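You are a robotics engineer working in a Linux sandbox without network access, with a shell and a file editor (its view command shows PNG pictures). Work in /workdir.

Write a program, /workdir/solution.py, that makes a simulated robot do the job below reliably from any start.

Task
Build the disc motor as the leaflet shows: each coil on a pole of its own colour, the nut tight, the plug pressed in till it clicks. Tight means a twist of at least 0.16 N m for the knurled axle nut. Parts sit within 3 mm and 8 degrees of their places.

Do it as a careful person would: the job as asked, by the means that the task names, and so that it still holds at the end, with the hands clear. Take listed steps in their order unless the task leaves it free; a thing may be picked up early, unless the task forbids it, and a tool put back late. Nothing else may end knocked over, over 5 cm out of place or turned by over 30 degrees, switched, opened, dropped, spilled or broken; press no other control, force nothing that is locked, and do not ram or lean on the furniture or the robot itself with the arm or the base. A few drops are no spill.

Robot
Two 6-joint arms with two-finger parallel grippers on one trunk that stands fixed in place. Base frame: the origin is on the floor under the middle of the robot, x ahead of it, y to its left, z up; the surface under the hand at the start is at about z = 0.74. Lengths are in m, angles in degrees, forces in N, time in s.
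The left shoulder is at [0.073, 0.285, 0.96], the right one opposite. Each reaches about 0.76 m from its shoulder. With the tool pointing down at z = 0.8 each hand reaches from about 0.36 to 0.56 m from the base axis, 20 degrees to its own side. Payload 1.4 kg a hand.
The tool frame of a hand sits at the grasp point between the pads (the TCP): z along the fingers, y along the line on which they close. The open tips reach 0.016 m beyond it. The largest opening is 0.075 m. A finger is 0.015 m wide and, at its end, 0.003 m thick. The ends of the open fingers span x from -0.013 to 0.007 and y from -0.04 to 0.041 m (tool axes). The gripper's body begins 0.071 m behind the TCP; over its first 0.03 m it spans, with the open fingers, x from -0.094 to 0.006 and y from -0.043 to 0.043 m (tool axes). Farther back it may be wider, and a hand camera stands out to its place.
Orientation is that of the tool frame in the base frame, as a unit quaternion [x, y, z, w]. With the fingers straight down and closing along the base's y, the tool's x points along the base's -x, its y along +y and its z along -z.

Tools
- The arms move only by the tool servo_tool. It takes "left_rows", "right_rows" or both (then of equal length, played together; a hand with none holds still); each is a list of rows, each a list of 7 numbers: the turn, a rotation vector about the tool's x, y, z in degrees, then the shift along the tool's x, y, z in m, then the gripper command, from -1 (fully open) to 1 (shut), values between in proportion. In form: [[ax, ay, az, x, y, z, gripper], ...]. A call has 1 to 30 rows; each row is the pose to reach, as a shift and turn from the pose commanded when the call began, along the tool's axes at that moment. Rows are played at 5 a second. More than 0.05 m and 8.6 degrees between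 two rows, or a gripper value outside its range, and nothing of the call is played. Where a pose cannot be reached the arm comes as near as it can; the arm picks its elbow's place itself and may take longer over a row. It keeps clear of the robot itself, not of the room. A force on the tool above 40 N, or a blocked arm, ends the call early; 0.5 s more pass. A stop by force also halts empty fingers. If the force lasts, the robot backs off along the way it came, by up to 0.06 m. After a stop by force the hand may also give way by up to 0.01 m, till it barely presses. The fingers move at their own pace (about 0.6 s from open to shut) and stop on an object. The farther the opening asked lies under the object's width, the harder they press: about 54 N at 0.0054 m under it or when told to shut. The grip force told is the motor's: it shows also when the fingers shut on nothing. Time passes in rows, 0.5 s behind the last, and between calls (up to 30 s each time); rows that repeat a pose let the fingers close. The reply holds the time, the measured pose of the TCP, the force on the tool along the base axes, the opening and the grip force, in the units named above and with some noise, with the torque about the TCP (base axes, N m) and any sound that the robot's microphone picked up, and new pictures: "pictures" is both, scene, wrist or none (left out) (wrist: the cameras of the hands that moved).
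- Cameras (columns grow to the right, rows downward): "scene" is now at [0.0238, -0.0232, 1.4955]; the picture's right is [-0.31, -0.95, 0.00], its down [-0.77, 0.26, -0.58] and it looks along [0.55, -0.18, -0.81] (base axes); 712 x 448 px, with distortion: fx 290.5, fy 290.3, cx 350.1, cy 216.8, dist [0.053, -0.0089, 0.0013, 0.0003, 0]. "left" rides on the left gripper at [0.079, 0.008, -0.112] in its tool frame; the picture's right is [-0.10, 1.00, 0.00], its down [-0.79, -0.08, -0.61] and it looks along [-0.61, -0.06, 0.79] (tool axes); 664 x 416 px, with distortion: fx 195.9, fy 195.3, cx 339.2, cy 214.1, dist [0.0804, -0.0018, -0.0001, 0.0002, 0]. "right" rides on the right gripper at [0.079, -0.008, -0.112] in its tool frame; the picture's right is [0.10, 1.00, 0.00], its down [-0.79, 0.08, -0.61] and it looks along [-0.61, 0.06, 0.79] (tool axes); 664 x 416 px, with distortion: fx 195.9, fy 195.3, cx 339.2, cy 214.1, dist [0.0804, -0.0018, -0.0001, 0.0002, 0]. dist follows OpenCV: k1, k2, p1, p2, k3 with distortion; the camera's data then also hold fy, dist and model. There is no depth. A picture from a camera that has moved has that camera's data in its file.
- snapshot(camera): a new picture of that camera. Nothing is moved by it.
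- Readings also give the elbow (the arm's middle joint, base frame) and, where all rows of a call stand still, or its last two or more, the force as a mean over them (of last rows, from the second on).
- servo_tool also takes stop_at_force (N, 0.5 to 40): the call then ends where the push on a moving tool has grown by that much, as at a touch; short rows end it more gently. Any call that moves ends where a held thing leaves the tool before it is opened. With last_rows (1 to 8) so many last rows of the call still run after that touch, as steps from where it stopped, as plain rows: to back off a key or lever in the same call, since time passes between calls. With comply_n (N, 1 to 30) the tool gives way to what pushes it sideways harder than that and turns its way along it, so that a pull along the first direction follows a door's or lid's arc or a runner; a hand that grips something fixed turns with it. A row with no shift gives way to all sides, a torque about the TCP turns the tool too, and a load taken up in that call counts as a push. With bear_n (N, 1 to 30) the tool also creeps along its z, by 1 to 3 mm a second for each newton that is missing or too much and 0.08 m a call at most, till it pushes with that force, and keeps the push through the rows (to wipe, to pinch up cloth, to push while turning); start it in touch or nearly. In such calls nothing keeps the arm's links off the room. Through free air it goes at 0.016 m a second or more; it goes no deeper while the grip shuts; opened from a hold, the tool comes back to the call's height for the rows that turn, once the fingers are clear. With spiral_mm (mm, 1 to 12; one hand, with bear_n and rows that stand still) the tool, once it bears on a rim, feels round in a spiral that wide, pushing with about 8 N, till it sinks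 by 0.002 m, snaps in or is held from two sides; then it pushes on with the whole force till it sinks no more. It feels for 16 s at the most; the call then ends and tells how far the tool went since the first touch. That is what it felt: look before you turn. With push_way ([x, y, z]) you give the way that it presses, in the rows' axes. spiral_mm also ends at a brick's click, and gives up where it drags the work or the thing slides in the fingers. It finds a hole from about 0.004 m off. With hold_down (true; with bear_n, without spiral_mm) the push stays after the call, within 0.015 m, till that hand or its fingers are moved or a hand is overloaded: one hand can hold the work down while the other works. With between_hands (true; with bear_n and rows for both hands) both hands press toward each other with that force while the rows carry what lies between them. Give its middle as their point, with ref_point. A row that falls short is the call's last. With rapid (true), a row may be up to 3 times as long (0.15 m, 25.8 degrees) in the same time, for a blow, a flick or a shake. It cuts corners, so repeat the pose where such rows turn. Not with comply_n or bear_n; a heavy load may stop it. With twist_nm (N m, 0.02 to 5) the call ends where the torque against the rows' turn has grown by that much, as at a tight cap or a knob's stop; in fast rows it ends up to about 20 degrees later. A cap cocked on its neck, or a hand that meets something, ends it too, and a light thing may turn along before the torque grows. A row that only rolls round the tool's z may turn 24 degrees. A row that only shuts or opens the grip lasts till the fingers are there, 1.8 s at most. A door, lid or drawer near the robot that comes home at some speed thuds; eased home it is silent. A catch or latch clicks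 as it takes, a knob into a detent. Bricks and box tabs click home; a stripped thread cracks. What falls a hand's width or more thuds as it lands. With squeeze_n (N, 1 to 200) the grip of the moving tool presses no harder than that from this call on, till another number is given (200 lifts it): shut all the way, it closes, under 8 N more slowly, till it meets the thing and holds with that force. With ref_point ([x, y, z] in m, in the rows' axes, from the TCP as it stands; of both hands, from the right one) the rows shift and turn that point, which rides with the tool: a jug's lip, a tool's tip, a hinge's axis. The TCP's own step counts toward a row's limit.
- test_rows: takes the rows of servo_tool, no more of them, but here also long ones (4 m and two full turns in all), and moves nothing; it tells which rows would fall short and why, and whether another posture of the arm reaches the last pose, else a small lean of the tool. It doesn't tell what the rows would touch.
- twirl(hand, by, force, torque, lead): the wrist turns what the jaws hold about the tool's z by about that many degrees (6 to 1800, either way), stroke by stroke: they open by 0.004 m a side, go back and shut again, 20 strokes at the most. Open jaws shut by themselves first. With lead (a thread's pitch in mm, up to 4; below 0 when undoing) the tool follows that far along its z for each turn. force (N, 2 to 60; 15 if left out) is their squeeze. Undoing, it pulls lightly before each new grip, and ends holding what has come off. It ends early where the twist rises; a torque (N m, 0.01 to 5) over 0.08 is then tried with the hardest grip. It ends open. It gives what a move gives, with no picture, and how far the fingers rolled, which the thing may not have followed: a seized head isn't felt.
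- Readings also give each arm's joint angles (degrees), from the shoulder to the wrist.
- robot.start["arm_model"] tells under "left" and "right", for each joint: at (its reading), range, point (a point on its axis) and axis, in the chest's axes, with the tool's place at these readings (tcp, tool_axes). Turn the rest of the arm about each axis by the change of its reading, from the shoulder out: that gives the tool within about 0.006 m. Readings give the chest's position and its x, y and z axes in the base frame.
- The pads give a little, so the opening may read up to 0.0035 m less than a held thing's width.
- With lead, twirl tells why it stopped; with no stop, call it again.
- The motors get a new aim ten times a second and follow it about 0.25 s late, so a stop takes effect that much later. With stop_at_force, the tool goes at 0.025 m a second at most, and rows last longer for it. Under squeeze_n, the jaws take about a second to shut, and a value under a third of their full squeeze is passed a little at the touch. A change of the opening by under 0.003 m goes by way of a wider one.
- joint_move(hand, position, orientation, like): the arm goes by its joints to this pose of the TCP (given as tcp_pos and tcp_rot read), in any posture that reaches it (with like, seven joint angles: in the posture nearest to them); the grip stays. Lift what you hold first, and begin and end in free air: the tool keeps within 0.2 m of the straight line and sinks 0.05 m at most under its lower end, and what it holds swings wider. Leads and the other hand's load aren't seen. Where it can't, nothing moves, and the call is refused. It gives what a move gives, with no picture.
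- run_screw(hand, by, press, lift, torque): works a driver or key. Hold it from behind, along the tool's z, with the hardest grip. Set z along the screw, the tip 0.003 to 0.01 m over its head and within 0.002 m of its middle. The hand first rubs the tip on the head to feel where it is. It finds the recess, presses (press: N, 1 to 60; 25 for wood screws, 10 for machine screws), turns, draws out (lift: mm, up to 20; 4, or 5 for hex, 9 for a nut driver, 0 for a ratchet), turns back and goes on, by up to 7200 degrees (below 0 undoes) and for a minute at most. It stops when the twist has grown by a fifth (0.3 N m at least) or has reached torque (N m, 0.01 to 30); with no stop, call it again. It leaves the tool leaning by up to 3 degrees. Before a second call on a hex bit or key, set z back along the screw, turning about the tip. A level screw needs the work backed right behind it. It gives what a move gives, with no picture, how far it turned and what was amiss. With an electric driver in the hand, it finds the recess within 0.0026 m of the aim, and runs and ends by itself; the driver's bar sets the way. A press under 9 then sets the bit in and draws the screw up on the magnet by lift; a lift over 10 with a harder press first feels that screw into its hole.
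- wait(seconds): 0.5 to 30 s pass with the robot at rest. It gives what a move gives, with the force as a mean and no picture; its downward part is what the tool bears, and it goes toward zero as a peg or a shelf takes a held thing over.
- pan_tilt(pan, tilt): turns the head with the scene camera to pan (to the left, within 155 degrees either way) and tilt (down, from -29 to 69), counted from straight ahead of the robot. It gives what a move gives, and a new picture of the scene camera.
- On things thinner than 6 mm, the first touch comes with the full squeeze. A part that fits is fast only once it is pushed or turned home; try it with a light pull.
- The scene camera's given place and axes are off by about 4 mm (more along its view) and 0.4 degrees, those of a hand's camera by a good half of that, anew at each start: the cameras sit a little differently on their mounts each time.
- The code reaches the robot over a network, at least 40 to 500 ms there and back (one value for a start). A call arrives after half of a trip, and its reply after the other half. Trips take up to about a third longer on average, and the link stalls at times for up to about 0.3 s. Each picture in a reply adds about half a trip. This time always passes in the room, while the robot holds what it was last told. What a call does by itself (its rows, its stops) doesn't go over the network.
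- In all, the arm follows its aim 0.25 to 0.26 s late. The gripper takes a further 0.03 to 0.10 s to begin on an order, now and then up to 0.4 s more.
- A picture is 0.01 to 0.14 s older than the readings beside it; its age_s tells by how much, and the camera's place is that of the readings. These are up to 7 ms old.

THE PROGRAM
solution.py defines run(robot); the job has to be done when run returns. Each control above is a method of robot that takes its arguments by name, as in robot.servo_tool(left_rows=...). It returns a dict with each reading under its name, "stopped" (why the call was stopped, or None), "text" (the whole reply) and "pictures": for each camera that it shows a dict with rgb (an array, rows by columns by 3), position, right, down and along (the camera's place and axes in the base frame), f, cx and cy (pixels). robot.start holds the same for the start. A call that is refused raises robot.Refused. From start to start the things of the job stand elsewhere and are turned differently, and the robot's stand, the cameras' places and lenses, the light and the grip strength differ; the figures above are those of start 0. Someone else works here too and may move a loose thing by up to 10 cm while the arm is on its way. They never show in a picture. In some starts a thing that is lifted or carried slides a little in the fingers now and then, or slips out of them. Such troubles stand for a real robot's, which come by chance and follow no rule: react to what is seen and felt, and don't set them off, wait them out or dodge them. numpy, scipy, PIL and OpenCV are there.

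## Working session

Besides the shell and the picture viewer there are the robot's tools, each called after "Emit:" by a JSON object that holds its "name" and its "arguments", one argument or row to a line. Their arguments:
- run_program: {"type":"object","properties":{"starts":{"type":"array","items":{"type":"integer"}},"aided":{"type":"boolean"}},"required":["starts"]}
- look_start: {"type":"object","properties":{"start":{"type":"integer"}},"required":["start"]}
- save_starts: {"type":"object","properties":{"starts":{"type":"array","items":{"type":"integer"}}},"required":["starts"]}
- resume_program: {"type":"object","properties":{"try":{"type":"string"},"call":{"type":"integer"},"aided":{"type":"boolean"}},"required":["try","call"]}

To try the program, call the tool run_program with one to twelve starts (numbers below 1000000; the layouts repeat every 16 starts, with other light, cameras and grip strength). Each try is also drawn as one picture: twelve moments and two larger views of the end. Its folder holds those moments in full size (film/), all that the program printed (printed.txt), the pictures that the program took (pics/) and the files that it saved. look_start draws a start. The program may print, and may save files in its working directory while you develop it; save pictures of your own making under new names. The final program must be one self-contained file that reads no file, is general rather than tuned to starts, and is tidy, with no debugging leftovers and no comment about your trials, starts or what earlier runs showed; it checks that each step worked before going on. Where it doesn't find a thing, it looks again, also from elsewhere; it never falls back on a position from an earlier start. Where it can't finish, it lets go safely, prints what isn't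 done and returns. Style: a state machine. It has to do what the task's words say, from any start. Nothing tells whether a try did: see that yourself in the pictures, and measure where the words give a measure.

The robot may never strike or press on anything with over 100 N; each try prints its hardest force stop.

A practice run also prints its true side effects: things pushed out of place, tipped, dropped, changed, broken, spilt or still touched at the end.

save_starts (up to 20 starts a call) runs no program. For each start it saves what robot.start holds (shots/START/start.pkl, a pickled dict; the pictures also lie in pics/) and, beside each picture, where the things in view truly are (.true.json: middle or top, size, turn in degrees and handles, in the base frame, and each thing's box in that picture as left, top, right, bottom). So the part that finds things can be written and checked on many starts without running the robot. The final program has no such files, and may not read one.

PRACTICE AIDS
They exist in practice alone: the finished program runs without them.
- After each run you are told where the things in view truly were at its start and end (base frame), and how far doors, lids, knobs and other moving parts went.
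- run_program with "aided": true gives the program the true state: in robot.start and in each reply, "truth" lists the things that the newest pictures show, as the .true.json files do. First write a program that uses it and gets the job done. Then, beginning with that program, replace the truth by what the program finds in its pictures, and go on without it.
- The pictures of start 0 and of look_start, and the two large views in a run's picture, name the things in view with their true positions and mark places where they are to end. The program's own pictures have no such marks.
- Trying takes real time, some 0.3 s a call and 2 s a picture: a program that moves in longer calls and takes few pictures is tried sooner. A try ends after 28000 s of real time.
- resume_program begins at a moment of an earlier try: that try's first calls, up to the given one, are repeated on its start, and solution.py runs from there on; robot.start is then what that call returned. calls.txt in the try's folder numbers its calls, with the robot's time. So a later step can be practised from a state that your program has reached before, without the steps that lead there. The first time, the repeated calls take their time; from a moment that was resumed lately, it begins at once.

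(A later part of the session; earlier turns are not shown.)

```bash
cd /workdir && cat src/e_survey.py
```

```text
# ---------------------------------------------------------------- finding things

MINT = np.array([0.82, 1.0, 0.91], np.float32)
FLAT = np.array([10 * MM, 10 * MM, 0.01 * MM, 1e-4, 1e-4, 10 * DEG])
USUAL_AREA = {"coil": 1100, "nut": 1150, "bearing": 900, "plug": 750, "collar": 400, "spacer": 190}  # square mm


def disc(radius):
    return cv2.getStructuringElement(cv2.MORPH_ELLIPSE, (2 * radius + 1, 2 * radius + 1))


def morph(mask, operation, radius):
    return cv2.morphologyEx(mask.astype(np.uint8), operation, disc(radius)) > 0


def largest_patch(mask):
    count, labels, stats, _ = cv2.connectedComponentsWithStats(mask.astype(np.uint8), connectivity=4)
    return labels == 1 + stats[1:, cv2.CC_STAT_AREA].argmax() if count > 1 else mask


def filled_hull(size, pixels):
    mask = np.zeros(size, np.uint8)
    if len(pixels):
        cv2.fillConvexPoly(mask, cv2.convexHull(np.rint(np.clip(pixels, -4000, 4000)).astype(np.int32)), 1)
    return mask > 0


def silhouette(view, shape, pose, grow=0.0):
    """The pixels that a shape's solids cover."""
    around = np.array([level(angle) for angle in np.linspace(0, 2 * np.pi, 20, endpoint=False)])
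    solids = [np.vstack([around * (radius + grow) + [x, y, z] for z in (low, high + grow)])
              for x, y, radius, low, high in shape.cylinders]
    solids += [np.array(list(product(*zip(box[:3] - grow, box[3:] + grow)))) for box in shape.boxes]
    mask = np.zeros(view.blocked.shape, bool)
    for corners in solids:
        mask |= filled_hull(mask.shape, view.project(apply(pose, corners)))
    return mask


def tints(view):
    """Masks of the colours in a picture, judged against the bench's green."""
    def mat_like(colours):
        red, green, blue = np.moveaxis(colours, -1, 0)
        light = colours.mean(-1) + 1e-3
        return ((np.abs((green - red) / light - 0.21) < 0.085) & (np.abs((green - blue) / light - 0.11) < 0.07)
                & (light > 0.4) & ~view.blocked)

    sample = view.smooth[::3, ::3][~view.blocked[::3, ::3]]
    sample = sample[sample[:, 1] > 0.8 * np.percentile(sample[:, 1], 70)]
    greenness = (2 * sample[:, 1] - sample[:, 0] - sample[:, 2]) / (sample.sum(1) + 1)
    reference = np.median(sample[greenness >= np.percentile(greenness, 75)], 0)
    for _ in range(2):
        colours = view.smooth * (MINT / np.maximum(reference, 1))
        mat = mat_like(colours)
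        reference = np.median(view.smooth[mat], 0) if mat.any() else reference
    small = cv2.resize(np.dstack([colours[..., 1] * mat, mat]).astype(np.float32), None, fx=0.125, fy=0.125,
                       interpolation=cv2.INTER_AREA)
    small = cv2.GaussianBlur(small, (0, 0), 3)
    colours = colours / cv2.resize((small[..., 0] + 0.02) / (small[..., 1] + 0.02), tuple(view.size))[..., None]
    red, green, blue = np.moveaxis(colours, -1, 0)
    light = colours.mean(-1) + 1e-3
    plain = (np.abs(green - red) < 0.115 * light) & (green - blue < 0.05 * light) & (blue - green < 0.14 * light)
    masks = {"mat": mat,
             "red": (red > 1.45 * green) & (red > 1.3 * blue) & (red > 0.18),
             "yellow": (green > 1.35 * blue) & (red > 0.9 * green) & (red < 1.4 * green) & (red > 0.18),
             "blue": (blue > 1.25 * green) & (blue > 1.3 * red) & (blue > 0.2),
             "black": colours.max(-1) < 0.42,
             "white": (light > 0.85) & (red > 0.95 * green) & (red > 1.02 * blue) & (green < 1.3 * blue),
             "grey": plain & (light > 0.55)}
    return {name: mask & ~view.blocked for name, mask in masks.items()}


class Sighting:
    """A patch that may be a part: its tint, its place, and the area it shows in square metres."""

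    def __init__(self, tint, position, area):
        self.tint, self.position, self.area = tint, position, area
        self.radius = ROTOR.radius if tint == "disc" else float(np.sqrt(area / np.pi))


def tint_of(masks, rows, columns):
    """The first tint that has its share of these pixels."""
    needs = {"blue": 0.025, "yellow": 0.1, "red": 0.14, "black": 0.3, "white": 0.2}
    return next((tint for tint, need in needs.items() if masks[tint][rows, columns].mean() > need), "steel")


def patches(view, masks, mask, height):
    """The patches of a mask as sightings; height(place) gives the level at which a part's middle would lie there."""
    def sighting(pixels):
        outline = cv2.convexHull(pixels.astype(np.float32))[:, 0]
        middle = pixels.mean(0)
        position = view.on_level(middle, height(view.on_level(middle, TABLE + 0.015)))
        rays = view.rays(middle + np.array([[0, 0], [1, 0], [0, 1]]))
        pixel = norm(np.cross(rays[1] - rays[0], rays[2] - rays[0])) * norm(position - view.eye) ** 2
        return Sighting(tint_of(masks, pixels[:, 1], pixels[:, 0]), position, cv2.contourArea(outline) * pixel)

    mask = morph(morph(mask, cv2.MORPH_CLOSE, 1), cv2.MORPH_OPEN, 1)
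    count, labels = cv2.connectedComponents(mask.astype(np.uint8), connectivity=4)
    found = []
    for label in range(1, count):
        pixels = np.argwhere(labels == label)[:, ::-1]
        whole = sighting(pixels)
        if 1800 * MM ** 2 < whole.area < 3200 * MM ** 2 and whole.tint in CUES:
            along = (pixels - pixels.mean(0)) @ np.linalg.eigh(np.cov(pixels.T))[1][:, 1]
            found += [sighting(pixels[along < 0]), sighting(pixels[along >= 0])]
        else:
            found.append(whole)
    return [each for each in found if each.area > (70 if each.tint == "black" else 150) * MM ** 2]


class Wall:
    """An upright or leaning board: the middle of its foot, the level way into it, its half width and its lean."""

    def __init__(self, foot, inward, half_width, lean=0.0):
        self.foot, self.inward, self.half_width = foot, inward, half_width
        self.normal = UP * np.sin(lean) - inward * np.cos(lean)

    def distance(self, points):
        ahead = (points - self.foot) @ self.normal
        beside = np.abs((points - self.foot) @ np.cross(UP, self.inward)) - self.half_width
        return np.where(beside > 0, np.hypot(beside, np.maximum(ahead, 0)), np.maximum(ahead, beside))


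class Chart:
    """The bench as one picture shows it from above."""

    CELL = 4 * MM
    CORNER = np.array([0.06, -1.0])
    SIZE = (270, 500)

    def __init__(self, view):
        self.view, self.masks = view, tints(view)
        self.points = self.place(np.moveaxis(np.indices(self.SIZE), 0, -1), TABLE + TRAY_TOP * MM)
        self.pixels = view.project(self.points)
        self.seen = view.shows(self.pixels) & ((self.points - view.eye) @ view.pose[:3, 2] > 0.02)
        mat = morph(self.layer(self.masks["mat"]) > 0.5, cv2.MORPH_OPEN, 1)
        self.mat = largest_patch(morph(mat, cv2.MORPH_CLOSE, 1))
        self.bench = filled_hull(self.SIZE, np.argwhere(self.mat)[:, ::-1])

    def place(self, cells, height=TABLE):
        level_part = self.CORNER + np.asarray(cells) * self.CELL
        return np.concatenate([level_part, np.full(level_part.shape[:-1] + (1,), height)], -1)

    def cell(self, points):
        cells = np.rint((np.asarray(points)[..., :2] - self.CORNER) / self.CELL).astype(int)
        return tuple(np.moveaxis(np.clip(cells, 0, np.subtract(self.SIZE, 1)), -1, 0))

    def layer(self, mask):
        return self.view.sample(self.pixels, mask.astype(np.float32)) * self.seen

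    def within(self, margin):
        """The pixels of the bench top, less a margin in cells."""
        bench = morph(self.bench, cv2.MORPH_ERODE if margin > 0 else cv2.MORPH_DILATE, abs(margin))
        return filled_hull(self.view.blocked.shape, self.pixels[bench & self.seen])

    def match(self, evidence, inside, reach, yaws):
        """The pose at which an outline holds the most evidence and has the least around it, and its score."""
        line = np.arange(-round(reach / self.CELL) - 4, round(reach / self.CELL) + 5) * self.CELL
        offsets = np.stack([*np.meshgrid(line, line, indexing="ij"), np.zeros((len(line),) * 2)], -1)
        best = (-np.inf, None)
        for yaw in yaws:
            body = inside(offsets @ turn(UP * yaw))
            rim = morph(body, cv2.MORPH_DILATE, 3) & ~body
            score = cv2.filter2D(evidence.astype(np.float32), -1, (body / body.sum() - rim / rim.sum()).astype(np.float32))
            score[~self.bench] = -1
            if score.max() > best[0]:
                best = (float(score.max()), standing(self.place(np.unravel_index(score.argmax(), self.SIZE)), yaw))
        return best

    def find_plate(self, evidence, shape, period):
        """The best pose for the lowest box of a shape."""
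        box = shape.boxes[0]
        half = (box[3:5] - box[:2]) / 2
        return self.match(evidence, lambda p: (np.abs(p[..., :2]) <= half).all(-1), norm(half),
                          np.arange(0, period, 5 * DEG))

    def find_stator(self, riders, before=None):
        """The stator's fit, where it was before or else anywhere; riders(pose) gives the parts that it carries."""
        if before is not None:
            fit = fit_shape(self.view, STATOR, before, FLAT, riders(before), (2, 1.5, 1.5))
            if fit.support > 0.62:
                return fit
        evidence = self.layer(~(self.masks["mat"] | self.masks["grey"] | self.masks["white"]))
        evidence = morph(evidence > 0.5, cv2.MORPH_CLOSE, 3) & self.bench
        _, middle = self.find_plate(evidence, STATOR, np.pi)
        fits = []
        for yaw in np.arange(4) * np.pi / 2:
            pose = middle @ standing((0, 0, 0), yaw) @ frame(-(STATOR.boxes[0, :3] + STATOR.boxes[0, 3:]) / 2 * [1, 1, 0])
            pose, _ = seek(self.view, STATOR, pose, 6, riders(pose))
            fits.append(fit_shape(self.view, STATOR, pose, FLAT, riders(pose), (4, 3, 2, 2, 1.5, 1.5)))
        return max(fits, key=lambda fit: fit.support)

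    def find_trays(self, covered):
        """The trays as pairs of shape and pose."""
        grey, trays = self.layer(self.masks["grey"] & ~covered) * self.bench, []
        for shape, period in ((COIL_TRAY, np.pi / 2), (PARTS_TRAY, np.pi)):
            score, pose = self.find_plate(grey, shape, period)
            if score > 0.5:
                pose = fit_shape(self.view, shape, pose, FLAT, reaches=(2.5, 2, 1.5)).pose
                grey *= 1 - self.layer(silhouette(self.view, shape, pose, 4 * MM))
                trays.append((shape, pose))
        return trays

    def find_disc(self, covered):
        evidence = self.layer((self.masks["grey"] | self.masks["white"]) & ~covered) * self.bench
        score, pose = self.match(evidence, lambda p: np.hypot(p[..., 0], p[..., 1]) <= ROTOR.radius, ROTOR.radius, [0])
        return [Sighting("disc", pose[:3, 3] + UP * ROTOR.height / 2, np.pi * ROTOR.radius ** 2)] if score > 0.5 else []

    def find_walls(self):
        """The leaflet, by the foot of its white sheet, and the board behind the bench."""
        sheet = largest_patch(morph(self.masks["white"] & self.within(5), cv2.MORPH_CLOSE, 1))
        if sheet.sum() < 1000:
            return []
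        outline = cv2.approxPolyDP(cv2.convexHull(np.argwhere(sheet)[:, ::-1].astype(np.float32)), 3, True)[:, 0]
        corners = self.view.on_level(outline, TABLE)
        edges = list(zip(corners, np.roll(corners, -1, 0)))
        a, b = min((edge for edge in edges if norm(edge[1] - edge[0]) > 0.25), default=edges[0],
                   key=lambda edge: norm((edge[0] + edge[1]) / 2 - self.view.eye))
        inward = unit(np.cross(UP, b - a))
        inward *= np.sign(inward @ (a - self.view.eye))
        box = self.place(cv2.boxPoints(cv2.minAreaRect(np.argwhere(self.mat).astype(np.float32))))
        middles = (box + np.roll(box, -1, 0)) / 2
        ways = unit(middles - box.mean(0))
        back = (ways @ inward).argmax()
        return [Wall((a + b) / 2, inward, norm(b - a) / 2 + 0.005, 22 * DEG), Wall(middles[back], ways[back], 0.8)]


def likeness(view, kind, position, reach=3.0):
    """How well an upright part near this place answers the picture, from 0 to 1."""
    trace = Trace(view, kind.shape, frame(position))
    return trace.best_shift(view, reach, 0.75)[1] if len(trace) > 8 else 0.0


class Bench:
    """What is known of the bench: the motor and what it carries, the trays, the walls and the loose things."""

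    def __init__(self):
        self.stator = self.surveyed = None
        self.moved = False
        self.mounted = []
        self.trays, self.walls, self.sightings = [], [], []
        self.chart = None

    def riders(self, stator):
        """The mounted parts as pairs of shape and pose, with the stator in this pose."""
        return [(kind.shape, stator @ seat) for kind, seat in self.mounted]

    def motor(self):
        return [(STATOR, self.stator)] + self.riders(self.stator)

    def floor(self, position):
        """The height of the tray or bench top at this place."""
        on_tray = any((np.abs(apply(inverse(pose), position)[:2]) < shape.boxes[0, 3:5] + 4 * MM).all()
                      for shape, pose in self.trays)
        return TABLE + on_tray * TRAY_TOP * MM

    def survey(self, view):
        """Bring everything up to date from a view of the whole bench; False if it shows no motor."""
        chart = Chart(view)
        fit = chart.find_stator(self.riders, self.surveyed)
        if fit.support < 0.5:
            return False
        change = np.inf if self.surveyed is None else displacement(self.surveyed, fit.pose)
        if change > 1.5 * MM:
            self.surveyed = fit.pose
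        self.stator, self.moved = self.surveyed, change > 5 * MM
        self.chart, self.walls = chart, self.walls or chart.find_walls()
        covered = self.cover(view, chart.find_disc(self.cover(view)))
        self.trays = [(shape, self.facing(view, shape, pose)) for shape, pose in chart.find_trays(covered)]
        self.sightings = self.scan(chart)
        return True

    def glance(self, view):
        """Add the loose things that only this further view shows."""
        self.sightings += [new for new in self.scan(Chart(view))
                           if all(new.tint != old.tint or norm(new.position - old.position) > 0.02 for old in self.sightings)]

    def cover(self, view, discs=()):
        """The pixels of the motor and of these discs."""
        return np.any([silhouette(view, shape, pose, 3 * MM) for shape, pose in self.motor()]
                      + [silhouette(view, ROTOR.shape, frame(each.position), 8 * MM) for each in discs], 0)

    def candidates(self, kind):
        """The sightings that may be a part of this kind, the likeliest first."""
        def doubt(sighting):
            usual = np.pi * kind.radius ** 2 if kind is ROTOR else USUAL_AREA[kind.name.split()[-1]] * MM ** 2
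            tint = 0 if sighting.tint == kind.tint else 2 if {sighting.tint, kind.tint} & {"steel"} else 9
            if kind is COLLAR and sighting.tint in ("white", "black"):
                tint = 2
            if sighting.tint == "red" and kind.tint == "red":
                nut = likeness(self.chart.view, NUT, sighting.position - UP * 3 * MM)
                coil = likeness(self.chart.view, COILS["red"], sighting.position)
                tint = np.clip(12 * (nut - coil - 0.07) * (-1 if kind is NUT else 1), -0.5, 1.5) + 0.5
            return tint + 3 * max(abs(np.log(sighting.area / usual)) - 0.25, 0)

        return [each for each in sorted(self.sightings, key=doubt) if doubt(each) < 4]

    def scan(self, chart):
        view = chart.view
        found = chart.find_disc(self.cover(view))
        covered = self.cover(view, found)
        masks, ground = chart.masks, chart.masks["mat"].copy()
        coloured = np.any([masks[tint] for tint in CUES], 0)
        marked = coloured | masks["black"] | masks["white"]
        for shape, pose in self.trays:
            tray = silhouette(view, shape, pose, 4 * MM)
            ground |= tray & (masks["grey"] | self.tray_lines(view, shape, pose) & ~marked)
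            for at in BEARING_PEGS if shape is PARTS_TRAY else ():
                home = apply(pose, np.r_[at, PEG_TOP] * MM) + UP * BEARING.height / 2
                if likeness(view, BEARING, home) > 0.25:
                    found.append(Sighting("steel", home, 850 * MM ** 2))
                    covered |= silhouette(view, BEARING.shape, frame(home), 4 * MM)
        ground |= self.behind_walls(view, -0.012) & ~coloured
        loose = chart.within(1) & ~(ground | covered | self.behind_walls(view, 0.025) | view.blocked)
        near_colour = morph(coloured & loose, cv2.MORPH_DILATE, 3)
        for mask in (loose & near_colour, loose & ~near_colour):
            found += [new for new in patches(view, masks, mask, lambda place: self.floor(place) + 0.011)
                      if all(norm(new.position - old.position) > old.radius + 3 * MM for old in found)]
        return [each for each in found if each.tint == "disc" or each.tint == "blue" or each.area < 3000 * MM ** 2]

    def facing(self, view, shape, pose):
        """A tray's pose with its ends the right way round: as before, or else by where the bearings are."""
        ways = [pose, pose @ standing((0, 0, 0), np.pi)]
        before = [old for old_shape, old in self.trays if old_shape is shape]
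        if before:
            return max(ways, key=lambda way: way[:3, 0] @ before[0][:3, 0])
        return max(ways, key=lambda way: sum(likeness(view, BEARING, apply(way, np.r_[at, PEG_TOP + 5] * MM))
                                             for at in BEARING_PEGS))

    def behind_walls(self, view, depth):
        mask = np.zeros(view.blocked.shape, bool)
        for wall in self.walls:
            along = np.cross(UP, wall.inward) * (wall.half_width + 0.01)
            rise = unit(np.cross(wall.normal, along))
            foot = [wall.foot + wall.inward * depth + along * step for step in np.linspace(-1, 1, 9)]
            mask |= filled_hull(mask.shape, view.project(np.vstack([foot, foot + 0.3 * rise * np.sign(rise[2])])))
        return mask

    @staticmethod
    def tray_lines(view, shape, pose):
        """The pixels of a tray's rim and pegs."""
        pegs = Shape()
        pegs.cylinders, pegs.boxes = shape.cylinders, shape.boxes[1:]
        return silhouette(view, pegs, pose, 3 * MM) | ~morph(silhouette(view, shape, pose), cv2.MORPH_ERODE, 4)


def seek(view, shape, pose, reach, others=(), masked=True, on_level=True):
    """The pose moved to where its edges lie best within reach pixels, and its score."""
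    trace = Trace(view, shape, pose, others, False)
    if len(trace) < 8:
        return pose, 0.0
    shift, score = trace.best_shift(view, reach, max(1.0, reach / 14), masked)
    middle = trace.points.mean(0)
    pixel = view.project(middle)
    if on_level:
        return shifted(pose, view.on_level(pixel + shift, middle[2]) - middle), score
    about = frame(view.eye)
    return about @ frame(rotation=swing(view.rays(pixel), view.rays(pixel + shift))) @ inverse(about) @ pose, score


def resting_ways(kind):
    """Rotations in which a part may rest, each with how far its tilt is in doubt."""
    ways = [(turn(UP * yaw), 1.5 * DEG) for yaw in (np.arange(0, np.pi, 12 * DEG) if not kind.round else [0])]
    if kind.round and kind is not ROTOR:
        ways += [(turn(level(way) * 27 * DEG), 12 * DEG) for way in np.arange(8) * np.pi / 4]
        ways += [(turn(level(way) * np.pi / 2), 12 * DEG) for way in np.arange(10) * np.pi / 10]
    return ways


def agreement(view, masks, kind, fit):
    """A fit's support, less what the colours inside and around its outline say against it."""
    body = silhouette(view, kind.shape, fit.pose)
    inside = morph(body, cv2.MORPH_ERODE, 1) & ~view.blocked
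    if inside.sum() < 30:
        return 0.0
    band = morph(body, cv2.MORPH_DILATE, 5) & ~morph(body, cv2.MORPH_DILATE, 1)
    score = fit.support - masks["mat"][inside].mean()
    tint = tint_of(masks, *np.nonzero(inside))
    if kind.tint in masks:
        score -= masks[kind.tint][band].mean() + (masks[kind.tint][inside].mean() < 0.12)
    if tint in CUES and tint != kind.tint and masks[tint][inside].mean() > 0.3:
        score -= 1
    return float(score)


def locate(view, kind, place, floor, reach=0.03):
    """The pose of a part that rests near this place, with how well it agrees with the picture."""
    masks, tries = tints(view), []
    pixels = float(np.clip(0.8 * reach * view.focal[0] / norm(place - view.eye), 8, 42))
    for rotation, doubt in resting_ways(kind):
        pose = frame([*place[:2], floor + kind.depth(rotation[:, 2])], rotation)
        pose, score = seek(view, kind.shape, pose, pixels)
        tries.append((score + 0.1 * (doubt < 5 * DEG), doubt, pose))
    best = (-np.inf, None)
    for _, doubt, pose in sorted(tries, key=lambda each: -each[0])[:6]:
        pose, _ = seek(view, kind.shape, pose, 8)
        spread = [0.012, 0.012, 0.006, doubt, doubt, 15 * DEG]
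        fit = fit_shape(view, kind.shape, pose, spread, reaches=(5, 4, 3, 2, 1.5, 1.5))
        score = agreement(view, masks, kind, fit) + 0.06 * (doubt < 5 * DEG)
        best = max(best, (score, fit.pose), key=lambda each: each[0])
    return best[1], best[0]
```

```bash
cd /workdir && cat src/f_arm.py src/g_plan.py
```

```text
# ---------------------------------------------------------------- the hand and the arm

WIDEST = 0.075
ANCHOR = np.array([0.0, 0.0, 9 * MM])  # the point between the pads that is put on a part's axis
# Sections of a finger in millimetres: z, the x of its back edge, and its thickness. Its front is at FRONT.
FINGER = np.array([[15.5, -5, 2.5], [8, -11, 3.7], [-6, -21, 6], [-14, -27, 8], [-34, -45, 16.5], [-50, -68, 23],
                   [-66, -80, 24]])
FRONT = 6.9


def camera_mount(hand):
    side = 1 if hand == "left" else -1
    axes = np.array([[-0.0975 * side, 0.9952, 0], [-0.7872, -0.0768 * side, -0.612], [-0.609, -0.0597 * side, 0.791]])
    return frame(np.array([79.5, 7.7 * side, -111.8]) * MM, Rotation.from_matrix(axes.T).as_matrix())


def finger_outline(opening):
    """The edges by which the fingers show where their camera truly sits."""
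    shape, half = Shape(), opening / 2 / MM
    for side in (-1, 1):
        for a, b, outward, count in (((FRONT, 2.5, 13.5), (FRONT, 5.38, -1.6), (0, side, 0), 10),
                                     ((FRONT, 7.0, -11.6), (FRONT, 22.1, -47.6), (0, side, 0), 20),
                                     ((-9.1, 0, 10.4), (-22.1, -0.16, -7.6), (0, -side, 0), 8),
                                     ((-28.1, 0.23, -15.6), (-45.1, 1.44, -33.6), (0, -side, 0), 12),
                                     ((FRONT, 0.5, 14.4), (FRONT, 1.5, 14.4), (0, 0, 1), 3)):
            shape.line(*[(x, side * (half + y), z) for x, y, z in (a, b)], outward, DARK, count)
    shape.line((FRONT, half - 30, -66.3), (FRONT, half - 15, -66.3), (0, 0, 1), DARK, 10)
    return shape


def hand_cover(opening):
    """Corners of convex pieces that cover the hand in its own camera's picture."""
    half, pieces = opening / 2 / MM, []
    for side, sections in product((-1, 1), zip(FINGER, FINGER[1:])):
        pieces.append([(x, side * (half + y), z) for z, back, thick in sections
                       for x, y in ((FRONT, 0), (FRONT, thick), (back, 0))])
    pieces.append(list(product((FRONT, -30), (-half - 25, half + 25), (-66, -80))))
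    pieces.append(list(product((FRONT + 2, -94), (-58, 58), (-74, -105))))
    pieces.append(list(product((0, -80), (-45, 45), (-100, -150))))
    return [np.array(piece, float) * MM for piece in pieces]


@lru_cache
def hand_points(opening):
    """Points on the hand in its tool frame, and for each how much room it needs beyond that."""
    half, rows = opening / 2 / MM, []
    for z in (15.5, 12, 8, 3, -3, -9, -16, -23, -30, -37, -44, -51, -58, -66):
        back, thick = (np.interp(-z, -FINGER[:, 0], FINGER[:, k]) for k in (1, 2))
        section = [(FRONT, 0), (FRONT, thick), (back, 0), (back, 0.5 * thick), ((FRONT + back) / 2, 0.8 * thick)]
        section += [(FRONT, thick / 2)] if thick > 9 else []
        rows += [(x, side * (half + y), z, min(3, (15.5 - z) / 25)) for side in (-1, 1) for x, y in section]
    wide = max(45, half + 24)
    rows += [(x, y, z, 3) for y in np.linspace(-wide, wide, 11)
             for x, z in ((FRONT, -66), (FRONT, -84), (FRONT, -101), (-20, -71), (-94, -68), (-94, -101))]
    rows += [(x, 0, z, 12) for x, z in ((5, -118), (22, -122), (39, -124), (56, -124))]
    rows += [(85, y, -120, 20) for y in (-8, 8)]
    rows += [(-44, 0, z, 36) for z in (-120, -150, -180, -215, -250)]
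    rows = np.array(rows) * MM
    return rows[:, :3], rows[:, 3]


class Misreading:
    """How far the tool truly is from its reading: a Gaussian process, taught by pictures of the motor."""

    BACKLASH = 0.11 * DEG
    SMOOTH = np.square([1.2 * MM] * 3 + [0.25 * DEG] * 3)
    PASSING = np.square([0.7 * MM] * 3 + [0.1 * DEG] * 3)

    def __init__(self, linkage):
        self.linkage = linkage
        self.samples, self.errors, self.noises = [], [], []
        self.weights, self.gain = np.zeros(0), np.zeros((0, 0))

    def sample(self, reading, lag, odometer):
        """The causes of an error at this reading, each as the twist that one standard deviation of it gives."""
        joints = self.linkage.backward(reading)
        here = self.linkage.forward(joints)
        axes = np.column_stack([twist_between(here, pose) for pose in self.linkage.forward(joints + 1e-5 * np.eye(6))]) / 1e-5
        out = reading[:3, 3] - self.linkage.base
        load = (norm(out[:2]) - 0.5) / 0.2
        causes = [axes * 1.4 * DEG, axes[:, 1:4] * load * 0.2 * DEG, axes[:, :1] * lag * 0.4,
                  carry(out) * [0.01, 0.01, 0.004, 0.4 * DEG, 0.4 * DEG, 0.8 * DEG],
                  np.kron(np.eye(2), reading[:3, :3]) * ([1 * MM] * 3 + [0.25 * DEG] * 3),
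                  np.r_[out - unit(out) * 0.55, 0, 0, 0][:, None] * 0.012]
        return np.hstack(causes), joints, odometer, -axes[:, 0] * lag

    def kernel(self, a, b):
        smooth = np.exp(-0.5 * np.sum(((a[1] - b[1]) / [0.35, 0.35, 0.6, 0.7, 0.7, 0.9]) ** 2))
        return a[0] @ b[0].T + np.diag(self.SMOOTH * smooth + self.PASSING * np.exp(-abs(a[2] - b[2]) / 0.5))

    def links(self, sample):
        return np.hstack([np.zeros((6, 0))] + [self.kernel(sample, other) for other in self.samples])

    def twist(self, sample):
        return sample[3] + self.links(sample) @ self.weights

    def doubt(self, sample):
        links = self.links(sample)
        return self.kernel(sample, sample) - links @ self.gain @ links.T

    def learn(self, sample, twist, noise):
        self.samples = self.samples[:3] + self.samples[3:][-40:] + [sample]
        self.errors = self.errors[:3] + self.errors[3:][-40:] + [twist - sample[3]]
        self.noises = self.noises[:3] + self.noises[3:][-40:] + [noise]
        self.gain = np.linalg.inv(np.vstack([self.links(each) for each in self.samples]) + block_diag(*self.noises))
        self.weights = self.gain @ np.concatenate(self.errors)

    def joint_errors(self):
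        """The share of the error that acts like fixed offsets of the joints and of the arm's base."""
        if not self.samples:
            return np.zeros(6), np.zeros(3)
        causes = np.vstack([sample[0] for sample in self.samples]).T @ self.weights
        return causes[:6] * 1.4 * DEG, causes[10:13] * [0.01, 0.01, 0.004]


class Arm:
    """One arm. Poses given to it and told by it are true ones; only aims are in terms of its readings."""

    def __init__(self, robot, hand):
        self.robot, self.hand, self.side = robot, hand, 1 if hand == "left" else -1
        self.linkage = Linkage(robot.start, hand)
        self.misreading = Misreading(self.linkage)
        self.mount, self.mount_known = camera_mount(hand), False
        self.reading = self.read(robot.start)
        self.command = self.reading
        self.lag = self.odometer = 0.0
        self.opening, self.width = WIDEST, robot.start[hand + "_grip_width"]
        self.force = self.torque = np.zeros(3)
        self.heard, self.parked = "", False

    def read(self, reply):
        return frame(reply[self.hand + "_tcp_pos"], Rotation.from_quat(reply[self.hand + "_tcp_rot"]).as_matrix())

    def sample(self):
        return self.misreading.sample(self.reading, self.lag, self.odometer)

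    @property
    def pose(self):
        return nudged(self.reading, self.misreading.twist(self.sample()))

    def aim_for(self, pose):
        """The reading at which the tool will truly have this pose."""
        start, aim = self.linkage.backward(self.reading), pose
        for _ in range(3):
            change = self.linkage.backward(aim) - start
            lag = np.clip(self.lag + change[0], -Misreading.BACKLASH, Misreading.BACKLASH)
            twist = self.misreading.twist(self.misreading.sample(aim, lag, self.odometer + norm(change)))
            aim = nudged(pose, -twist)
        return aim

    def joints(self, poses):
        """Roughly the joint readings for these true poses; the bend is below zero where they are out of reach."""
        offsets, shift = self.misreading.joint_errors()
        joints = self.linkage.backward(frame(-shift) @ poses)
        joints[..., 2] = np.minimum(joints[..., 2] - offsets[2], joints[..., 2])
        return joints - offsets * [1, 1, 0, 1, 1, 1]

    def poses(self, joints):
        offsets, shift = self.misreading.joint_errors()
        return frame(shift) @ self.linkage.forward(joints + offsets)

    def note(self, reply, aims=()):
        """Take in a reply, following the play of the yaw joint along the aims that led there."""
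        reading = self.read(reply)
        steps = np.diff(self.linkage.backward(np.array([self.reading, *aims[:-2:3], reading])), axis=0)
        for step in steps:
            self.lag = float(np.clip(self.lag + step[0], -Misreading.BACKLASH, Misreading.BACKLASH))
        self.odometer += float(np.linalg.norm(steps, axis=1).sum())
        self.reading, self.width = reading, reply[self.hand + "_grip_width"]
        self.force, self.torque = (np.array(reply[self.hand + name]) for name in ("_contact_force", "_torque"))
        self.heard += str(reply.get("heard", ""))

    def play(self, aims, opening=None, **options):
        """Move through these aims, one a row. Gives the last reply; a stop ends it."""
        self.opening = self.opening if opening is None else opening
        self.parked = False
        grip = float(np.clip(1 - 2 * self.opening / WIDEST, -1, 1))
        for first in range(0, len(aims), 30):
            batch = aims[first:first + 30]
            rows = [[*(turn_vector(step[:3, :3]) / DEG).tolist(), *step[:3, 3].tolist(), grip]
                    for step in inverse(self.command) @ np.array(batch)]
            reply = self.robot.servo_tool(**{self.hand + "_rows": rows}, **options)
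            self.note(reply, batch)
            self.command = self.reading if reply["stopped"] else batch[-1]
            if reply["stopped"]:
                break
        return reply

    def sweep(self, stops, speed=0.2):
        """Go through these joint readings, easing in and out. False if the arm was stopped."""
        self.command = self.reading
        stops = [self.linkage.backward(self.reading), *stops]
        joints = np.vstack([stops[:1]] + [np.linspace(a, b, 41)[1:] for a, b in zip(stops, stops[1:])])
        steps = np.array([twist_between(a, b) for a, b in pairwise(self.linkage.forward(joints))])
        length = np.maximum(np.linalg.norm(steps[:, :3], axis=1), np.linalg.norm(steps[:, 3:], axis=1) * 0.3)
        length = np.r_[0, np.cumsum(length + 1e-9)]
        count = int(np.ceil(length[-1] / (speed / 5))) + 3
        pace = np.minimum(np.minimum(np.arange(1, count + 1), np.arange(count, 0, -1)) / 3 - 1 / 6, 1)
        marks = np.r_[np.cumsum(pace) / pace.sum(), 1] * length[-1]
        path = self.linkage.forward(np.column_stack([np.interp(marks, length, column) for column in joints.T]))
        return not self.play(list(path))["stopped"]

    def glide(self, aim, step=0.012, rest=1, **options):
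        """Go straight from the commanded pose to this aim, by at most step a row."""
        return self.play(steps_between(self.command, aim, step) + [aim] * rest, **options)

    def move(self, pose, step=0.012, **options):
        """Go straight to a pose from free air."""
        self.command = self.reading
        return self.glide(self.aim_for(pose), step, **options)

    def settle(self, pose, across=0.8 * MM, upright=1.5 * MM):
        """Creep up on a pose until the joints' friction leaves the hand within these distances of it."""
        for _ in range(4):
            miss = twist_between(self.pose, pose)
            if norm(miss[:2]) < across and abs(miss[2]) < upright and norm(miss[3:]) < 1 * DEG:
                return True
            self.move(nudged(pose, -0.15 * miss))
        return False

    def circle(self, radius):
        """Go once round the commanded pose, on the level."""
        middle = self.command
        self.play([shifted(middle, level(angle) * radius) for angle in np.arange(9) * np.pi / 4] + [middle] * 2)

    @property
    def trail(self):
        """How far the tool's reading lies from its command."""
        return self.reading[:3, 3] - self.command[:3, 3]

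    def grip(self, opening, rows=3, **options):
        return self.play([self.command] * rows, opening, **options)

    def look(self):
        """A picture from the hand, placed by the arm's readings and with the hand itself masked."""
        view = View(self.robot.snapshot(camera=self.hand)["pictures"][self.hand])
        if not self.mount_known:
            self.find_mount(view)
        view.pose = self.mount
        for piece in hand_cover(self.width):
            view.blocked |= filled_hull(view.blocked.shape, view.project(piece))
        view.blocked = morph(view.blocked, cv2.MORPH_DILATE, 3 if self.mount_known else 8)
        view.pose = self.pose @ self.mount
        return view

    def find_mount(self, view):
        """Learn from the outline of the empty fingers how the camera sits on the hand."""
        view.pose, shape = self.mount, finger_outline(self.width)
        spread = carry(-view.eye) @ covariance(np.eye(3), [2.5 * MM] * 3 + [0.25 * DEG] * 3) @ carry(-view.eye).T
        fits = []
        for depth in (-4 * MM, 0, 4 * MM):
            pose = frame(self.mount[:3, 2] * depth)
            pose = frame(seek(view, shape, pose, 12, on_level=False)[0][:3] @ [FRONT * MM, 0, -0.02, 1] - [FRONT * MM, 0, -0.02])
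            fits.append(fit_shape(view, shape, pose, spread, reaches=(6, 5, 4, 3, 2, 1.5, 1.5), prior=np.eye(4)))
        fit = max(fits, key=lambda each: each.support)
        if fit.support > 0.75:
            self.mount, self.mount_known = inverse(fit.pose) @ self.mount, True

    @property
    def calibrated(self):
        return self.mount_known and len(self.misreading.samples) >= 3

    def sight(self, view, bench, others=()):
        """Correct the arm's idea of its pose, and the view's, by where the motor shows.

        Gives the stator's pose as this picture has it, or None. A jump that the arm cannot account for means
        that the motor has been moved.
        """
        sample, pose = self.sample(), self.pose
        onto = carry(bench.stator[:3, 3] - pose[:3, 3])
        doubt = 4 * onto @ self.misreading.doubt(sample) @ onto.T
        reach = np.sqrt(np.trace(doubt[:3, :3])) * view.focal[0] / norm(bench.stator[:3, 3] - view.eye)
        for pixels in (float(np.clip(reach, 5, 50)), 50.0):
            start, _ = seek(view, STATOR, bench.stator, pixels, bench.riders(bench.stator) + list(others), on_level=False)
            fit = Fit(start)
            for reaches in ((8, 6, 4, 3), (2, 1.5, 1.5)) if pixels > 12 else ((4, 3), (2, 1.5, 1.5)):
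                fit = fit_shape(view, STATOR, fit.pose, doubt * max(1, pixels / reach) ** 2,
                                bench.riders(fit.pose) + list(others), reaches, bench.stator)
            if fit.support > 0.6:
                break
        if fit.support < 0.6 or fit.count < 40:
            return None
        if self.calibrated and displacement(bench.stator, fit.pose) > 12 * MM:
            bench.stator = standing([*fit.pose[:2, 3], TABLE], azimuth_of(fit.pose[:3, 0]))
< truncated lines 287-377 >
... poses), strain(arm, raised(poses, rise))) + extra
    able = np.isfinite(cost)
    clearance = room.clearance(poses[able], hand_points(opening))
    cost[able] += np.where(clearance > 0.5 * MM, 6 * MM / (np.abs(clearance) + 1 * MM), np.inf)
    return cost


def spins(kind):
    """The turns about its axis that leave a part as it was."""
    return np.array([standing((0, 0, 0), yaw) for yaw in np.arange(0, 360, 10 if kind.round else 180) * DEG])


class Grasp:
    """A way to hold a part: the tool's pose in the part's frame, and the width between the pads."""

    def __init__(self, rotation, height, span, cost, anchor=ANCHOR):
        self.tool, self.span, self.cost = frame(UP * height - rotation @ anchor, rotation), span, cost


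def side_grasps(kind, pitches=range(-60, 91, 5)):
    return [Grasp(attitude(quarter * np.pi / 2, pitch * DEG), kind.grip, span, abs(pitch - 10) / 40)
            for quarter, span in enumerate(kind.spans) for pitch in pitches]


def end_grasps(kind):
    return [Grasp(attitude(0, np.pi / 2) @ turn(UP * np.pi / 2), 0, kind.height, 1)]


def rough_grasps(kind):
    """Grasps with the very tips or with the pads askew: good enough to bring a part to a better place."""
    grasps = []
    for cant, skew, tip, pitch in product([0] if kind is ROTOR else (-24, -18, -10, 0, 10, 18, 24),
                                          (0, 5) if kind.round else range(0, 180, 15), (12, 15, 18, 21), range(36, 61, 4)):
        rotation = turn(UP * skew * DEG) @ turn(X_AXIS * cant * DEG) @ attitude(0, pitch * DEG)
        across = kind.spans[0] if kind.round else np.abs(rotation[:2, 1]) @ kind.spans[::-1]
        height = min(kind.grip, kind.height / 2 - 3 * MM - across / 2 * np.tan(abs(cant) * DEG))
        cost = 2 + abs(cant) / 6 + ((tip - 9) / 5) ** 2 + (0 if kind.round else abs(wrap(skew, 90)) / 15)
        grasps.append(Grasp(rotation, height, across + abs(rotation[2, 1]) * kind.height / 4, cost, UP * tip * MM))
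    return grasps


class Pick:
    """How an arm takes a part: its grasp, the tool's pose, and the part's pose turned to suit the grasp.

    With a goal the part is put there and not on the motor; with a pull it is not taken but drawn along the bench.
    """

    def __init__(self, cost=np.inf, arm=None, grasp=None, tool=None, part=None, goal=None, pull=None):
        self.cost, self.arm, self.grasp, self.tool, self.part = cost, arm, grasp, tool, part
        self.goal, self.pull = goal, pull

    @property
    def hover(self):
        return shifted(self.tool, way_out(self.tool) * HOVER)


def cheapest(*options):
    return min(options, key=lambda each: each.cost)


def picks(arms, room, kind, pose, grasps):
    """The best pick of a resting part for each arm and each of these grasps, as far as there is one."""
    floor = pose[2, 3] - kind.depth(pose[:3, 2]) - (4 * MM if kind is BEARING and pose[2, 3] > TABLE + 0.018 else 0)
    if kind.round:
        pose = pose @ standing((0, 0, 0), azimuth_of(-pose[2, :3]))
    ways = pose @ spins(kind)
    if kind.reversible:
        ways = np.concatenate([ways, ways @ frame(rotation=turn(X_AXIS * np.pi))])
    found = []
    for arm, grasp in product(arms, grasps):
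        tools, opening = ways @ grasp.tool, grasp.span + PICK_PLAY
        tips = hand_points(opening)[0][:10]
        out = way_out(tools)
        lift = np.maximum(floor + TIP_ROOM - (tools[:, 2, :3] @ tips.T + tools[:, 2, 3:]).min(1), 0)
        tools = raised(tools, out * lift[:, None])
        usable = (lift < 4.5 * MM) & (out[:, 2] > 0.8)
        cost = effort(arm, room, tools, opening, out * HOVER, np.where(usable, lift / (3 * MM), np.inf))
        best = cost.argmin()
        if np.isfinite(cost[best]):
            found.append(Pick(cost[best] + grasp.cost, arm, grasp, tools[best], ways[best]))
    return sorted(found, key=lambda each: each.cost)


class Goal:
    """The poses at which a part may be let go, what each costs, and from how far above it is brought there.

    seats names for each pose the seat on the motor that it serves; on the bench there is none.
    """

    def __init__(self, poses, costs, rises, seats=None):
        self.poses, self.costs, self.rises, self.seats = np.array(poses), np.array(costs), np.array(rises), seats

    def best(self, arm, room, tool, span):
        """The cost and the index of the best pose for a hand whose pose in the part's frame is tool."""
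        cost = effort(arm, room, self.poses @ tool, span + RELEASE_PLAY, UP * self.rises[:, None], self.costs)
        return float(cost.min()), int(cost.argmin())


class Seat:
    """A place on the motor, in millimetres: where the part's foot ends, the top of what it goes over or into,
    and how far short of its end it may be let go to slide home."""

    def __init__(self, kind, at, foot, mouth, slides=0.0):
        self.kind = kind
        self.pose = frame(np.r_[at, foot] * MM + UP * kind.height / 2)
        self.travel, self.slides = (mouth - foot) * MM, slides * MM
        self.headroom = (AXLE_TOP + 15 - foot) * MM


def motor_goal(stator, seats):
    rows = [(stator @ shifted(seat.pose, UP * short) @ spin, short / (12 * MM), seat.headroom - short, seat)
            for seat in seats for short in np.unique([0, seat.slides / 2, seat.slides]) for spin in spins(seat.kind)]
    return Goal(*zip(*rows))


def upright_goal(kind, spot, yaw=0.0, anyhow=False):
    """Standing on the bench; a round part that is let go leaning a little rights itself."""
    leans = range(-90, 91, 10) if anyhow else range(-20, 21, 10) if kind.round and kind is not ROTOR else [0]
    rows = []
    for spin, lean in product(spins(kind), leans):
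        rotation = turn(UP * yaw) @ spin[:3, :3] @ turn(Y_AXIS * lean * DEG)
        rows.append((frame(spot + UP * kind.depth(rotation[:, 2]), rotation), abs(lean) / 6, 0.04))
    return Goal(*zip(*rows))


def lying_goal(kind, spot, azimuth):
    """Lying on the bench with its axis along this azimuth."""
    poses = [frame(spot + UP * kind.radius, turn(UP * (azimuth + flip)) @ turn(Y_AXIS * np.pi / 2)) @ spin
             for flip in (0, np.pi) for spin in spins(kind)]
    return Goal(poses, np.zeros(len(poses)), np.full(len(poses), 0.04))


def best_move(options, goal, room):
    """Of these picks, the one that brings the part to the goal most easily."""
    best = Pick()
    for pick in options:
        if pick.cost < best.cost:
            cost = pick.cost + goal.best(pick.arm, room, pick.grasp.tool, pick.grasp.span)[0]
            best = cheapest(best, Pick(cost, pick.arm, pick.grasp, pick.tool, pick.part, goal))
    return best


def free_spots(bench, room, kind, arms):
    """Free places on the bench, the handiest for all of these arms first."""
    chart = bench.chart
    mat = morph(chart.bench, cv2.MORPH_ERODE, int((kind.radius + 0.04) / Chart.CELL))
    spots = chart.place(np.argwhere(mat[::5, ::5]) * 5)
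    around = np.array([level(angle) * share for angle in np.arange(12) * np.pi / 6 for share in (0.3, 0.65, 1)])
    gaps = room.gaps(spots[:, None] + around * (kind.radius + 5 * MM) + UP * 9 * MM).min(1)
    cost = sum(np.square((np.linalg.norm((spots - arm.linkage.base)[:, :2], axis=1) - 0.42) / 0.1) for arm in arms)
    cost = cost + (0.027 - gaps) / 0.004
    chosen = []
    for spot in spots[gaps > 0.012][cost[gaps > 0.012].argsort()]:
        if len(chosen) < 10 and all(norm(spot - other) > 0.05 for other in chosen):
            chosen.append(spot)
    return chosen


def best_direct(bench, room, arms, seats, pose):
    """The picks of a part that rests in this pose, and the best of them for bringing it straight to the motor."""
    kind = seats[0].kind
    options = picks(arms, room, kind, pose, side_grasps(kind))
    best = best_move(options, motor_goal(bench.stator, seats), room)
    best.goal = None
    return options, best


def best_relay(bench, room, arms, seats, options):
    """The best of these picks for standing the part on the bench, at a place from which it can go on to the motor."""
    kind, best = seats[0].kind, Pick()
    serving = min(arms, key=lambda arm: norm(apply(bench.stator, seats[0].pose[:3, 3]) - arm.linkage.base))
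    for carrier in arms:
        own, found = [pick for pick in options if pick.arm is carrier][:40], 0
        for spot in free_spots(bench, room, kind, {carrier, serving}) if own else ():
            for yaw in azimuth_of(spot - serving.linkage.base) + np.arange(1 if kind.round else 4) * np.pi / 4:
                move = best_move(own, upright_goal(kind, spot, yaw), room)
                if move.cost + RELAY_COST < best.cost:
                    onward = best_direct(bench, room, arms, seats, standing(spot + UP * kind.height / 2, yaw))[1]
                    move.cost += RELAY_COST + onward.cost
                    best, found = cheapest(best, move), found + np.isfinite(move.cost)
            if found >= 3:
                break
    return best


def best_turn(bench, room, arms, kind, pose, options):
    """The best pick for laying a lying part nearer to its arm, and pointing at it."""
    best = Pick()
    for arm in arms:
        own = [pick for pick in options if pick.arm is arm] + picks([arm], room, kind, pose, end_grasps(kind))
        for spot in free_spots(bench, room, kind, [arm])[:4]:
            best = cheapest(best, best_move(own, lying_goal(kind, spot, azimuth_of(spot - arm.linkage.base)), room))
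    return best


def best_pull(bench, room, arms, pose):
    """The best way to put the fingertips on the rotor's disc and draw it nearer."""
    best, middle = Pick(), np.r_[pose[:2, 3], TABLE + 5 * MM]
    rim = middle + np.array([level(angle) for angle in np.arange(36) * np.pi / 18]) * (ROTOR.radius + 4 * MM)
    for arm, aside in product(arms, np.arange(-60, 61, 10) * DEG):
        outward = azimuth_of(middle - arm.linkage.base)
        way, lengths = -level(outward + aside), np.arange(1, 17) * 5 * MM
        rims = rim + way * lengths[:, None, None]
        free = (room.gaps(rims).min(1) > min(room.gaps(rim).min(), 0)) & bench.chart.bench[bench.chart.cell(rims)].all(1)
        pull = way * lengths[np.cumprod(free) > 0].max(initial=0)
        gain = -pull @ level(outward)
        if gain > 8 * MM:
            rotations = [turn(UP * (outward + heading * DEG)) @ turn(X_AXIS * cant * DEG) @ attitude(0, pitch * DEG)
                         for heading, cant, pitch in product(range(-30, 31, 10), range(-30, 31, 10), range(36, 61, 3))]
            touch = middle - level(outward + aside / 2) * 0.8 * ROTOR.radius
            tools = np.array([frame(touch - rotation @ [FRONT * MM, 0, 15 * MM], rotation) for rotation in rotations])
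            cost = np.maximum(*[effort(arm, room, raised(tools, shift), 0, UP * HOVER) for shift in (0, pull)])
            cost += 10 + np.abs(tools[:, 2, 1]) * 5 + 0.3 / gain
            best = cheapest(best, Pick(cost.min(), arm, Grasp(np.eye(3), 0, 0, 0), tools[cost.argmin()], pose, pull=pull))
    return best


def plan(bench, room, arms, seats, pose):
    """How to take a part that rests in this pose."""
    kind = seats[0].kind
    options, best = best_direct(bench, room, arms, seats, pose)
    if best.cost > RELAY_COST + 4:
        best = cheapest(best, best_relay(bench, room, arms, seats, options))
    if best.cost > 12:
        best = cheapest(best, best_relay(bench, room, arms, seats, picks(arms, room, kind, pose, rough_grasps(kind))))
    if not best.arm and kind.round and abs(pose[2, 2]) < 0.5:
        best = best_turn(bench, room, arms, kind, pose, options)
    if best.cost > 20 and kind is ROTOR:
        best = cheapest(best, best_pull(bench, room, arms, pose))
    return best


def stroke(arm, room, nut, tools, longest):
    """The tool's poses along the best clockwise turn of a nut, with one of these poses of the tool in its frame."""
    best, offsets = (0.0, []), np.arange(longest / 2, -longest / 2 - 1, -8) * DEG
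    for tool in tools:
        outward = azimuth_of(nut[:3, 3] - arm.linkage.base) - azimuth_of(tool[:3, 2] - tool[:3, 0])
        poses = np.array([standing(nut[:3, 3], outward + offset) @ tool for offset in offsets])
        cost = effort(arm, room, poses, NUT.spans[0] + PICK_PLAY, UP * 0.03)
        easy = np.flatnonzero(cost < max(3.5, cost.min() + 1.5))
        for run in np.split(easy, np.flatnonzero(np.diff(easy) > 1) + 1) if len(easy) else ():
            best = max(best, (len(run) * np.sqrt(abs(tool[2, 2])), poses[run]), key=lambda each: each[0])
    return best[1]


def viewpoints(arm, room, target, distance, headings=(0, -30, 30)):
    """For each heading off the arm's own, the handiest pose from which its camera sees the target between open fingers."""
    found, outward = [], azimuth_of(target - arm.linkage.base)
    sightline = np.array([-np.sin(15 * DEG), 0, np.cos(15 * DEG)])
    for heading in headings:
        rows = [(attitude(outward + heading * DEG, pitch * DEG), far) for pitch in range(-20, 60, 5)
                for far in distance + np.arange(4) * 0.04]
        poses = np.array([frame(target - axes @ (arm.mount[:3, 3] + sightline * far), axes) for axes, far in rows])
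        cost = strain(arm, poses) + [(far - distance) / 0.04 - axes[2, 0] * np.sign(-axes[2, 0]) for axes, far in rows]
        cost[room.clearance(poses, hand_points(WIDEST)) < 0.025] = np.inf
        if np.isfinite(cost.min()):
            found.append(poses[cost.argmin()])
    return found


def tucked(yaw):
    return np.array([yaw, -15 * DEG, 95 * DEG, 60 * DEG, 0, 0])


def parking(arm):
    return np.array([120 * arm.side, 8, 82, 75, 0, 0]) * DEG


def route(arm, room, goal, body):
    """Joint stops that bring a body of points clear of everything to a goal pose, or None."""
    def climb(pose, height):
        steps = np.linspace(0, max(height - pose[2, 3], 0), 5)
        return list(arm.joints(np.array([shifted(pose, UP * step) for step in steps])))

    start, best = arm.pose, (-np.inf, None)
    for through_tuck, height in product((False, True), TABLE + np.array([0, 0.12, 0.16, 0.2, 0.26])):
        first, last = climb(start, height), climb(goal, height)[::-1]
        stops = first + [tucked(first[-1][0]), tucked(last[0][0])] * through_tuck + last
        joints = np.vstack([np.linspace(a, b, 2 + int(norm(b - a) / (1.5 * DEG))) for a, b in pairwise(stops)])
        if arm.linkage.slack(joints).min() > 0:
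            poses = arm.poses(joints)
            gaps = room.clearance(poses, body)
            # Close to its two ends the way need not be much clearer than they are.
            needed = np.min([gaps[end] - 2 * MM + 0.1 * np.linalg.norm(poses[:, :3, 3] - poses[end, :3, 3], axis=1)
                             for end in (0, -1)], 0)
            spare = (gaps - np.minimum(needed, 0.02)).min()
            if spare >= 0:
                return stops[1:]
            if (gaps > np.minimum(needed, 2 * MM)).all():
                best = max(best, (spare, stops[1:]), key=lambda each: each[0])
    return best[1]
```

```bash
cd /workdir && tail -n 12 src/f_arm.py; head -n 85 src/g_plan.py
```

```text
            if fit.support > 0.6:
                break
        if fit.support < 0.6 or fit.count < 40:
            return None
        if self.calibrated and displacement(bench.stator, fit.pose) > 12 * MM:
            bench.stator = standing([*fit.pose[:2, 3], TABLE], azimuth_of(fit.pose[:3, 0]))
            return fit.pose
        noise = np.linalg.inv(fit.information + np.diag([1e2] * 6)) + covariance(np.eye(3), [0.3 * MM] * 3 + [0.1 * DEG] * 3)
        back = np.linalg.inv(onto)
        self.misreading.learn(sample, twist_between(self.reading, bench.stator @ inverse(fit.pose) @ pose), back @ noise @ back.T)
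        view.pose = self.pose @ self.mount
        return self.pose @ inverse(pose) @ fit.pose


# ---------------------------------------------------------------- planning

PLATFORM = np.array([-0.4, -0.42, 0.0, 0.17, 0.42, 0.895])
HOVER = 55 * MM  # from this far above a grasp the hand looks at the part
TIP_ROOM = 2.5 * MM
RELAY_COST = 2.5
PICK_PLAY, RELEASE_PLAY = 14 * MM, 7 * MM  # how much wider than a part the fingers stand


class Room:
    """What a hand must keep clear of. Heights over the bench and the trays count threefold: they are well known."""

    def __init__(self, bench, without=None):
        columns = [[*apply(pose, [x, y, top]), radius] for shape, pose in bench.motor() + bench.trays
                   for x, y, radius, _, top in shape.cylinders]
        for each in bench.sightings:
            if each is not without:
                height = 0.04 if each.radius > 0.03 else min(1.7 * each.radius, 0.032)
                columns.append([*each.position[:2], bench.floor(each.position) + height, each.radius + 2 * MM])
        self.columns = np.array(columns, np.float32)
        self.blocks = [(np.eye(4), PLATFORM, 1)]
        self.blocks += [(inverse(pose), box, 1) for shape, pose in bench.motor() for box in shape.boxes]
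        self.blocks += [(inverse(pose), box, 3) for shape, pose in bench.trays for box in shape.boxes]
        self.walls = bench.walls

    def gaps(self, points, pads=0.0):
        """How far each point, grown by its pad, is from the nearest thing."""
        gaps = 3 * (points[..., 2] - TABLE - pads)
        for wall in self.walls:
            gaps = np.minimum(gaps, wall.distance(points) - pads - 4 * MM)
        for back, box, weight in self.blocks:
            x, y, z = np.moveaxis(apply(back, points), -1, 0)
            beside = np.maximum(np.maximum(box[0] - x, x - box[3]), np.maximum(box[1] - y, y - box[4]))
            gaps = np.minimum(gaps, np.maximum(beside - pads, weight * (z - box[5] - pads)))
        low = points[..., 2] - pads < self.columns[:, 2].max() + 0.04
        if low.any():
            near = points[low].astype(np.float32)[:, None]
            beside = np.hypot(near[..., 0] - self.columns[:, 0], near[..., 1] - self.columns[:, 1]) - self.columns[:, 3]
            nearest = np.maximum(beside, near[..., 2] - self.columns[:, 2]).min(1)
            gaps[low] = np.minimum(gaps[low], nearest - np.broadcast_to(pads, low.shape)[low])
        return np.minimum(gaps, 0.04)

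    def clearance(self, poses, body):
        """The least gap round a body of points and pads, at each of these poses."""
        points, pads = body
        chunks = [poses[first:first + 64] for first in range(0, len(poses), 64)]
        return np.concatenate([np.zeros(0)] + [
            self.gaps(points @ chunk[:, :3, :3].transpose(0, 2, 1) + chunk[:, None, :3, 3], pads).min(1)
            for chunk in chunks])


def laden(opening, kind, held):
    """The hand's points and pads together with those of the part in it."""
    around = np.array([level(angle) for angle in np.linspace(0, 2 * np.pi, 24, endpoint=False)])
    rings = [around * kind.radius * share + UP * kind.height * end for share in (0.5, 1) for end in (-0.5, 0.5)]
    points, pads = hand_points(opening)
    return np.vstack([points, apply(held, np.vstack(rings))]), np.r_[pads, np.zeros(4 * len(around))]


def raised(poses, shifts):
    poses = poses.copy()
    poses[..., :3, 3] += shifts
    return poses


def way_out(poses):
    """The way nearest to upward in which open fingers slide off a part."""
    closing = poses[..., :3, 1]
    return unit(UP - closing * closing[..., 2:])


def strain(arm, poses):
    """How awkward these poses are for the arm; infinite where it cannot take them."""
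    joints = arm.joints(poses)
    slack = arm.linkage.slack(joints)
    cost = (np.square(np.maximum(45 * DEG - joints[..., 2], 0) / (15 * DEG)) + np.maximum(15 * DEG - slack, 0) / (10 * DEG)
            + 0.4 * np.square(joints[..., 4:] / (60 * DEG)).sum(-1))
    return np.where((slack > 4 * DEG) & (joints[..., 2] > 10 * DEG), cost, np.inf)


def effort(arm, room, poses, opening, rise, extra=0.0):
    """The cost of working at these poses, coming from and leaving by rise; infinite where that cannot be done."""
    cost = np.maximum(strain(arm, poses), strain(arm, raised(poses, rise))) + extra
```

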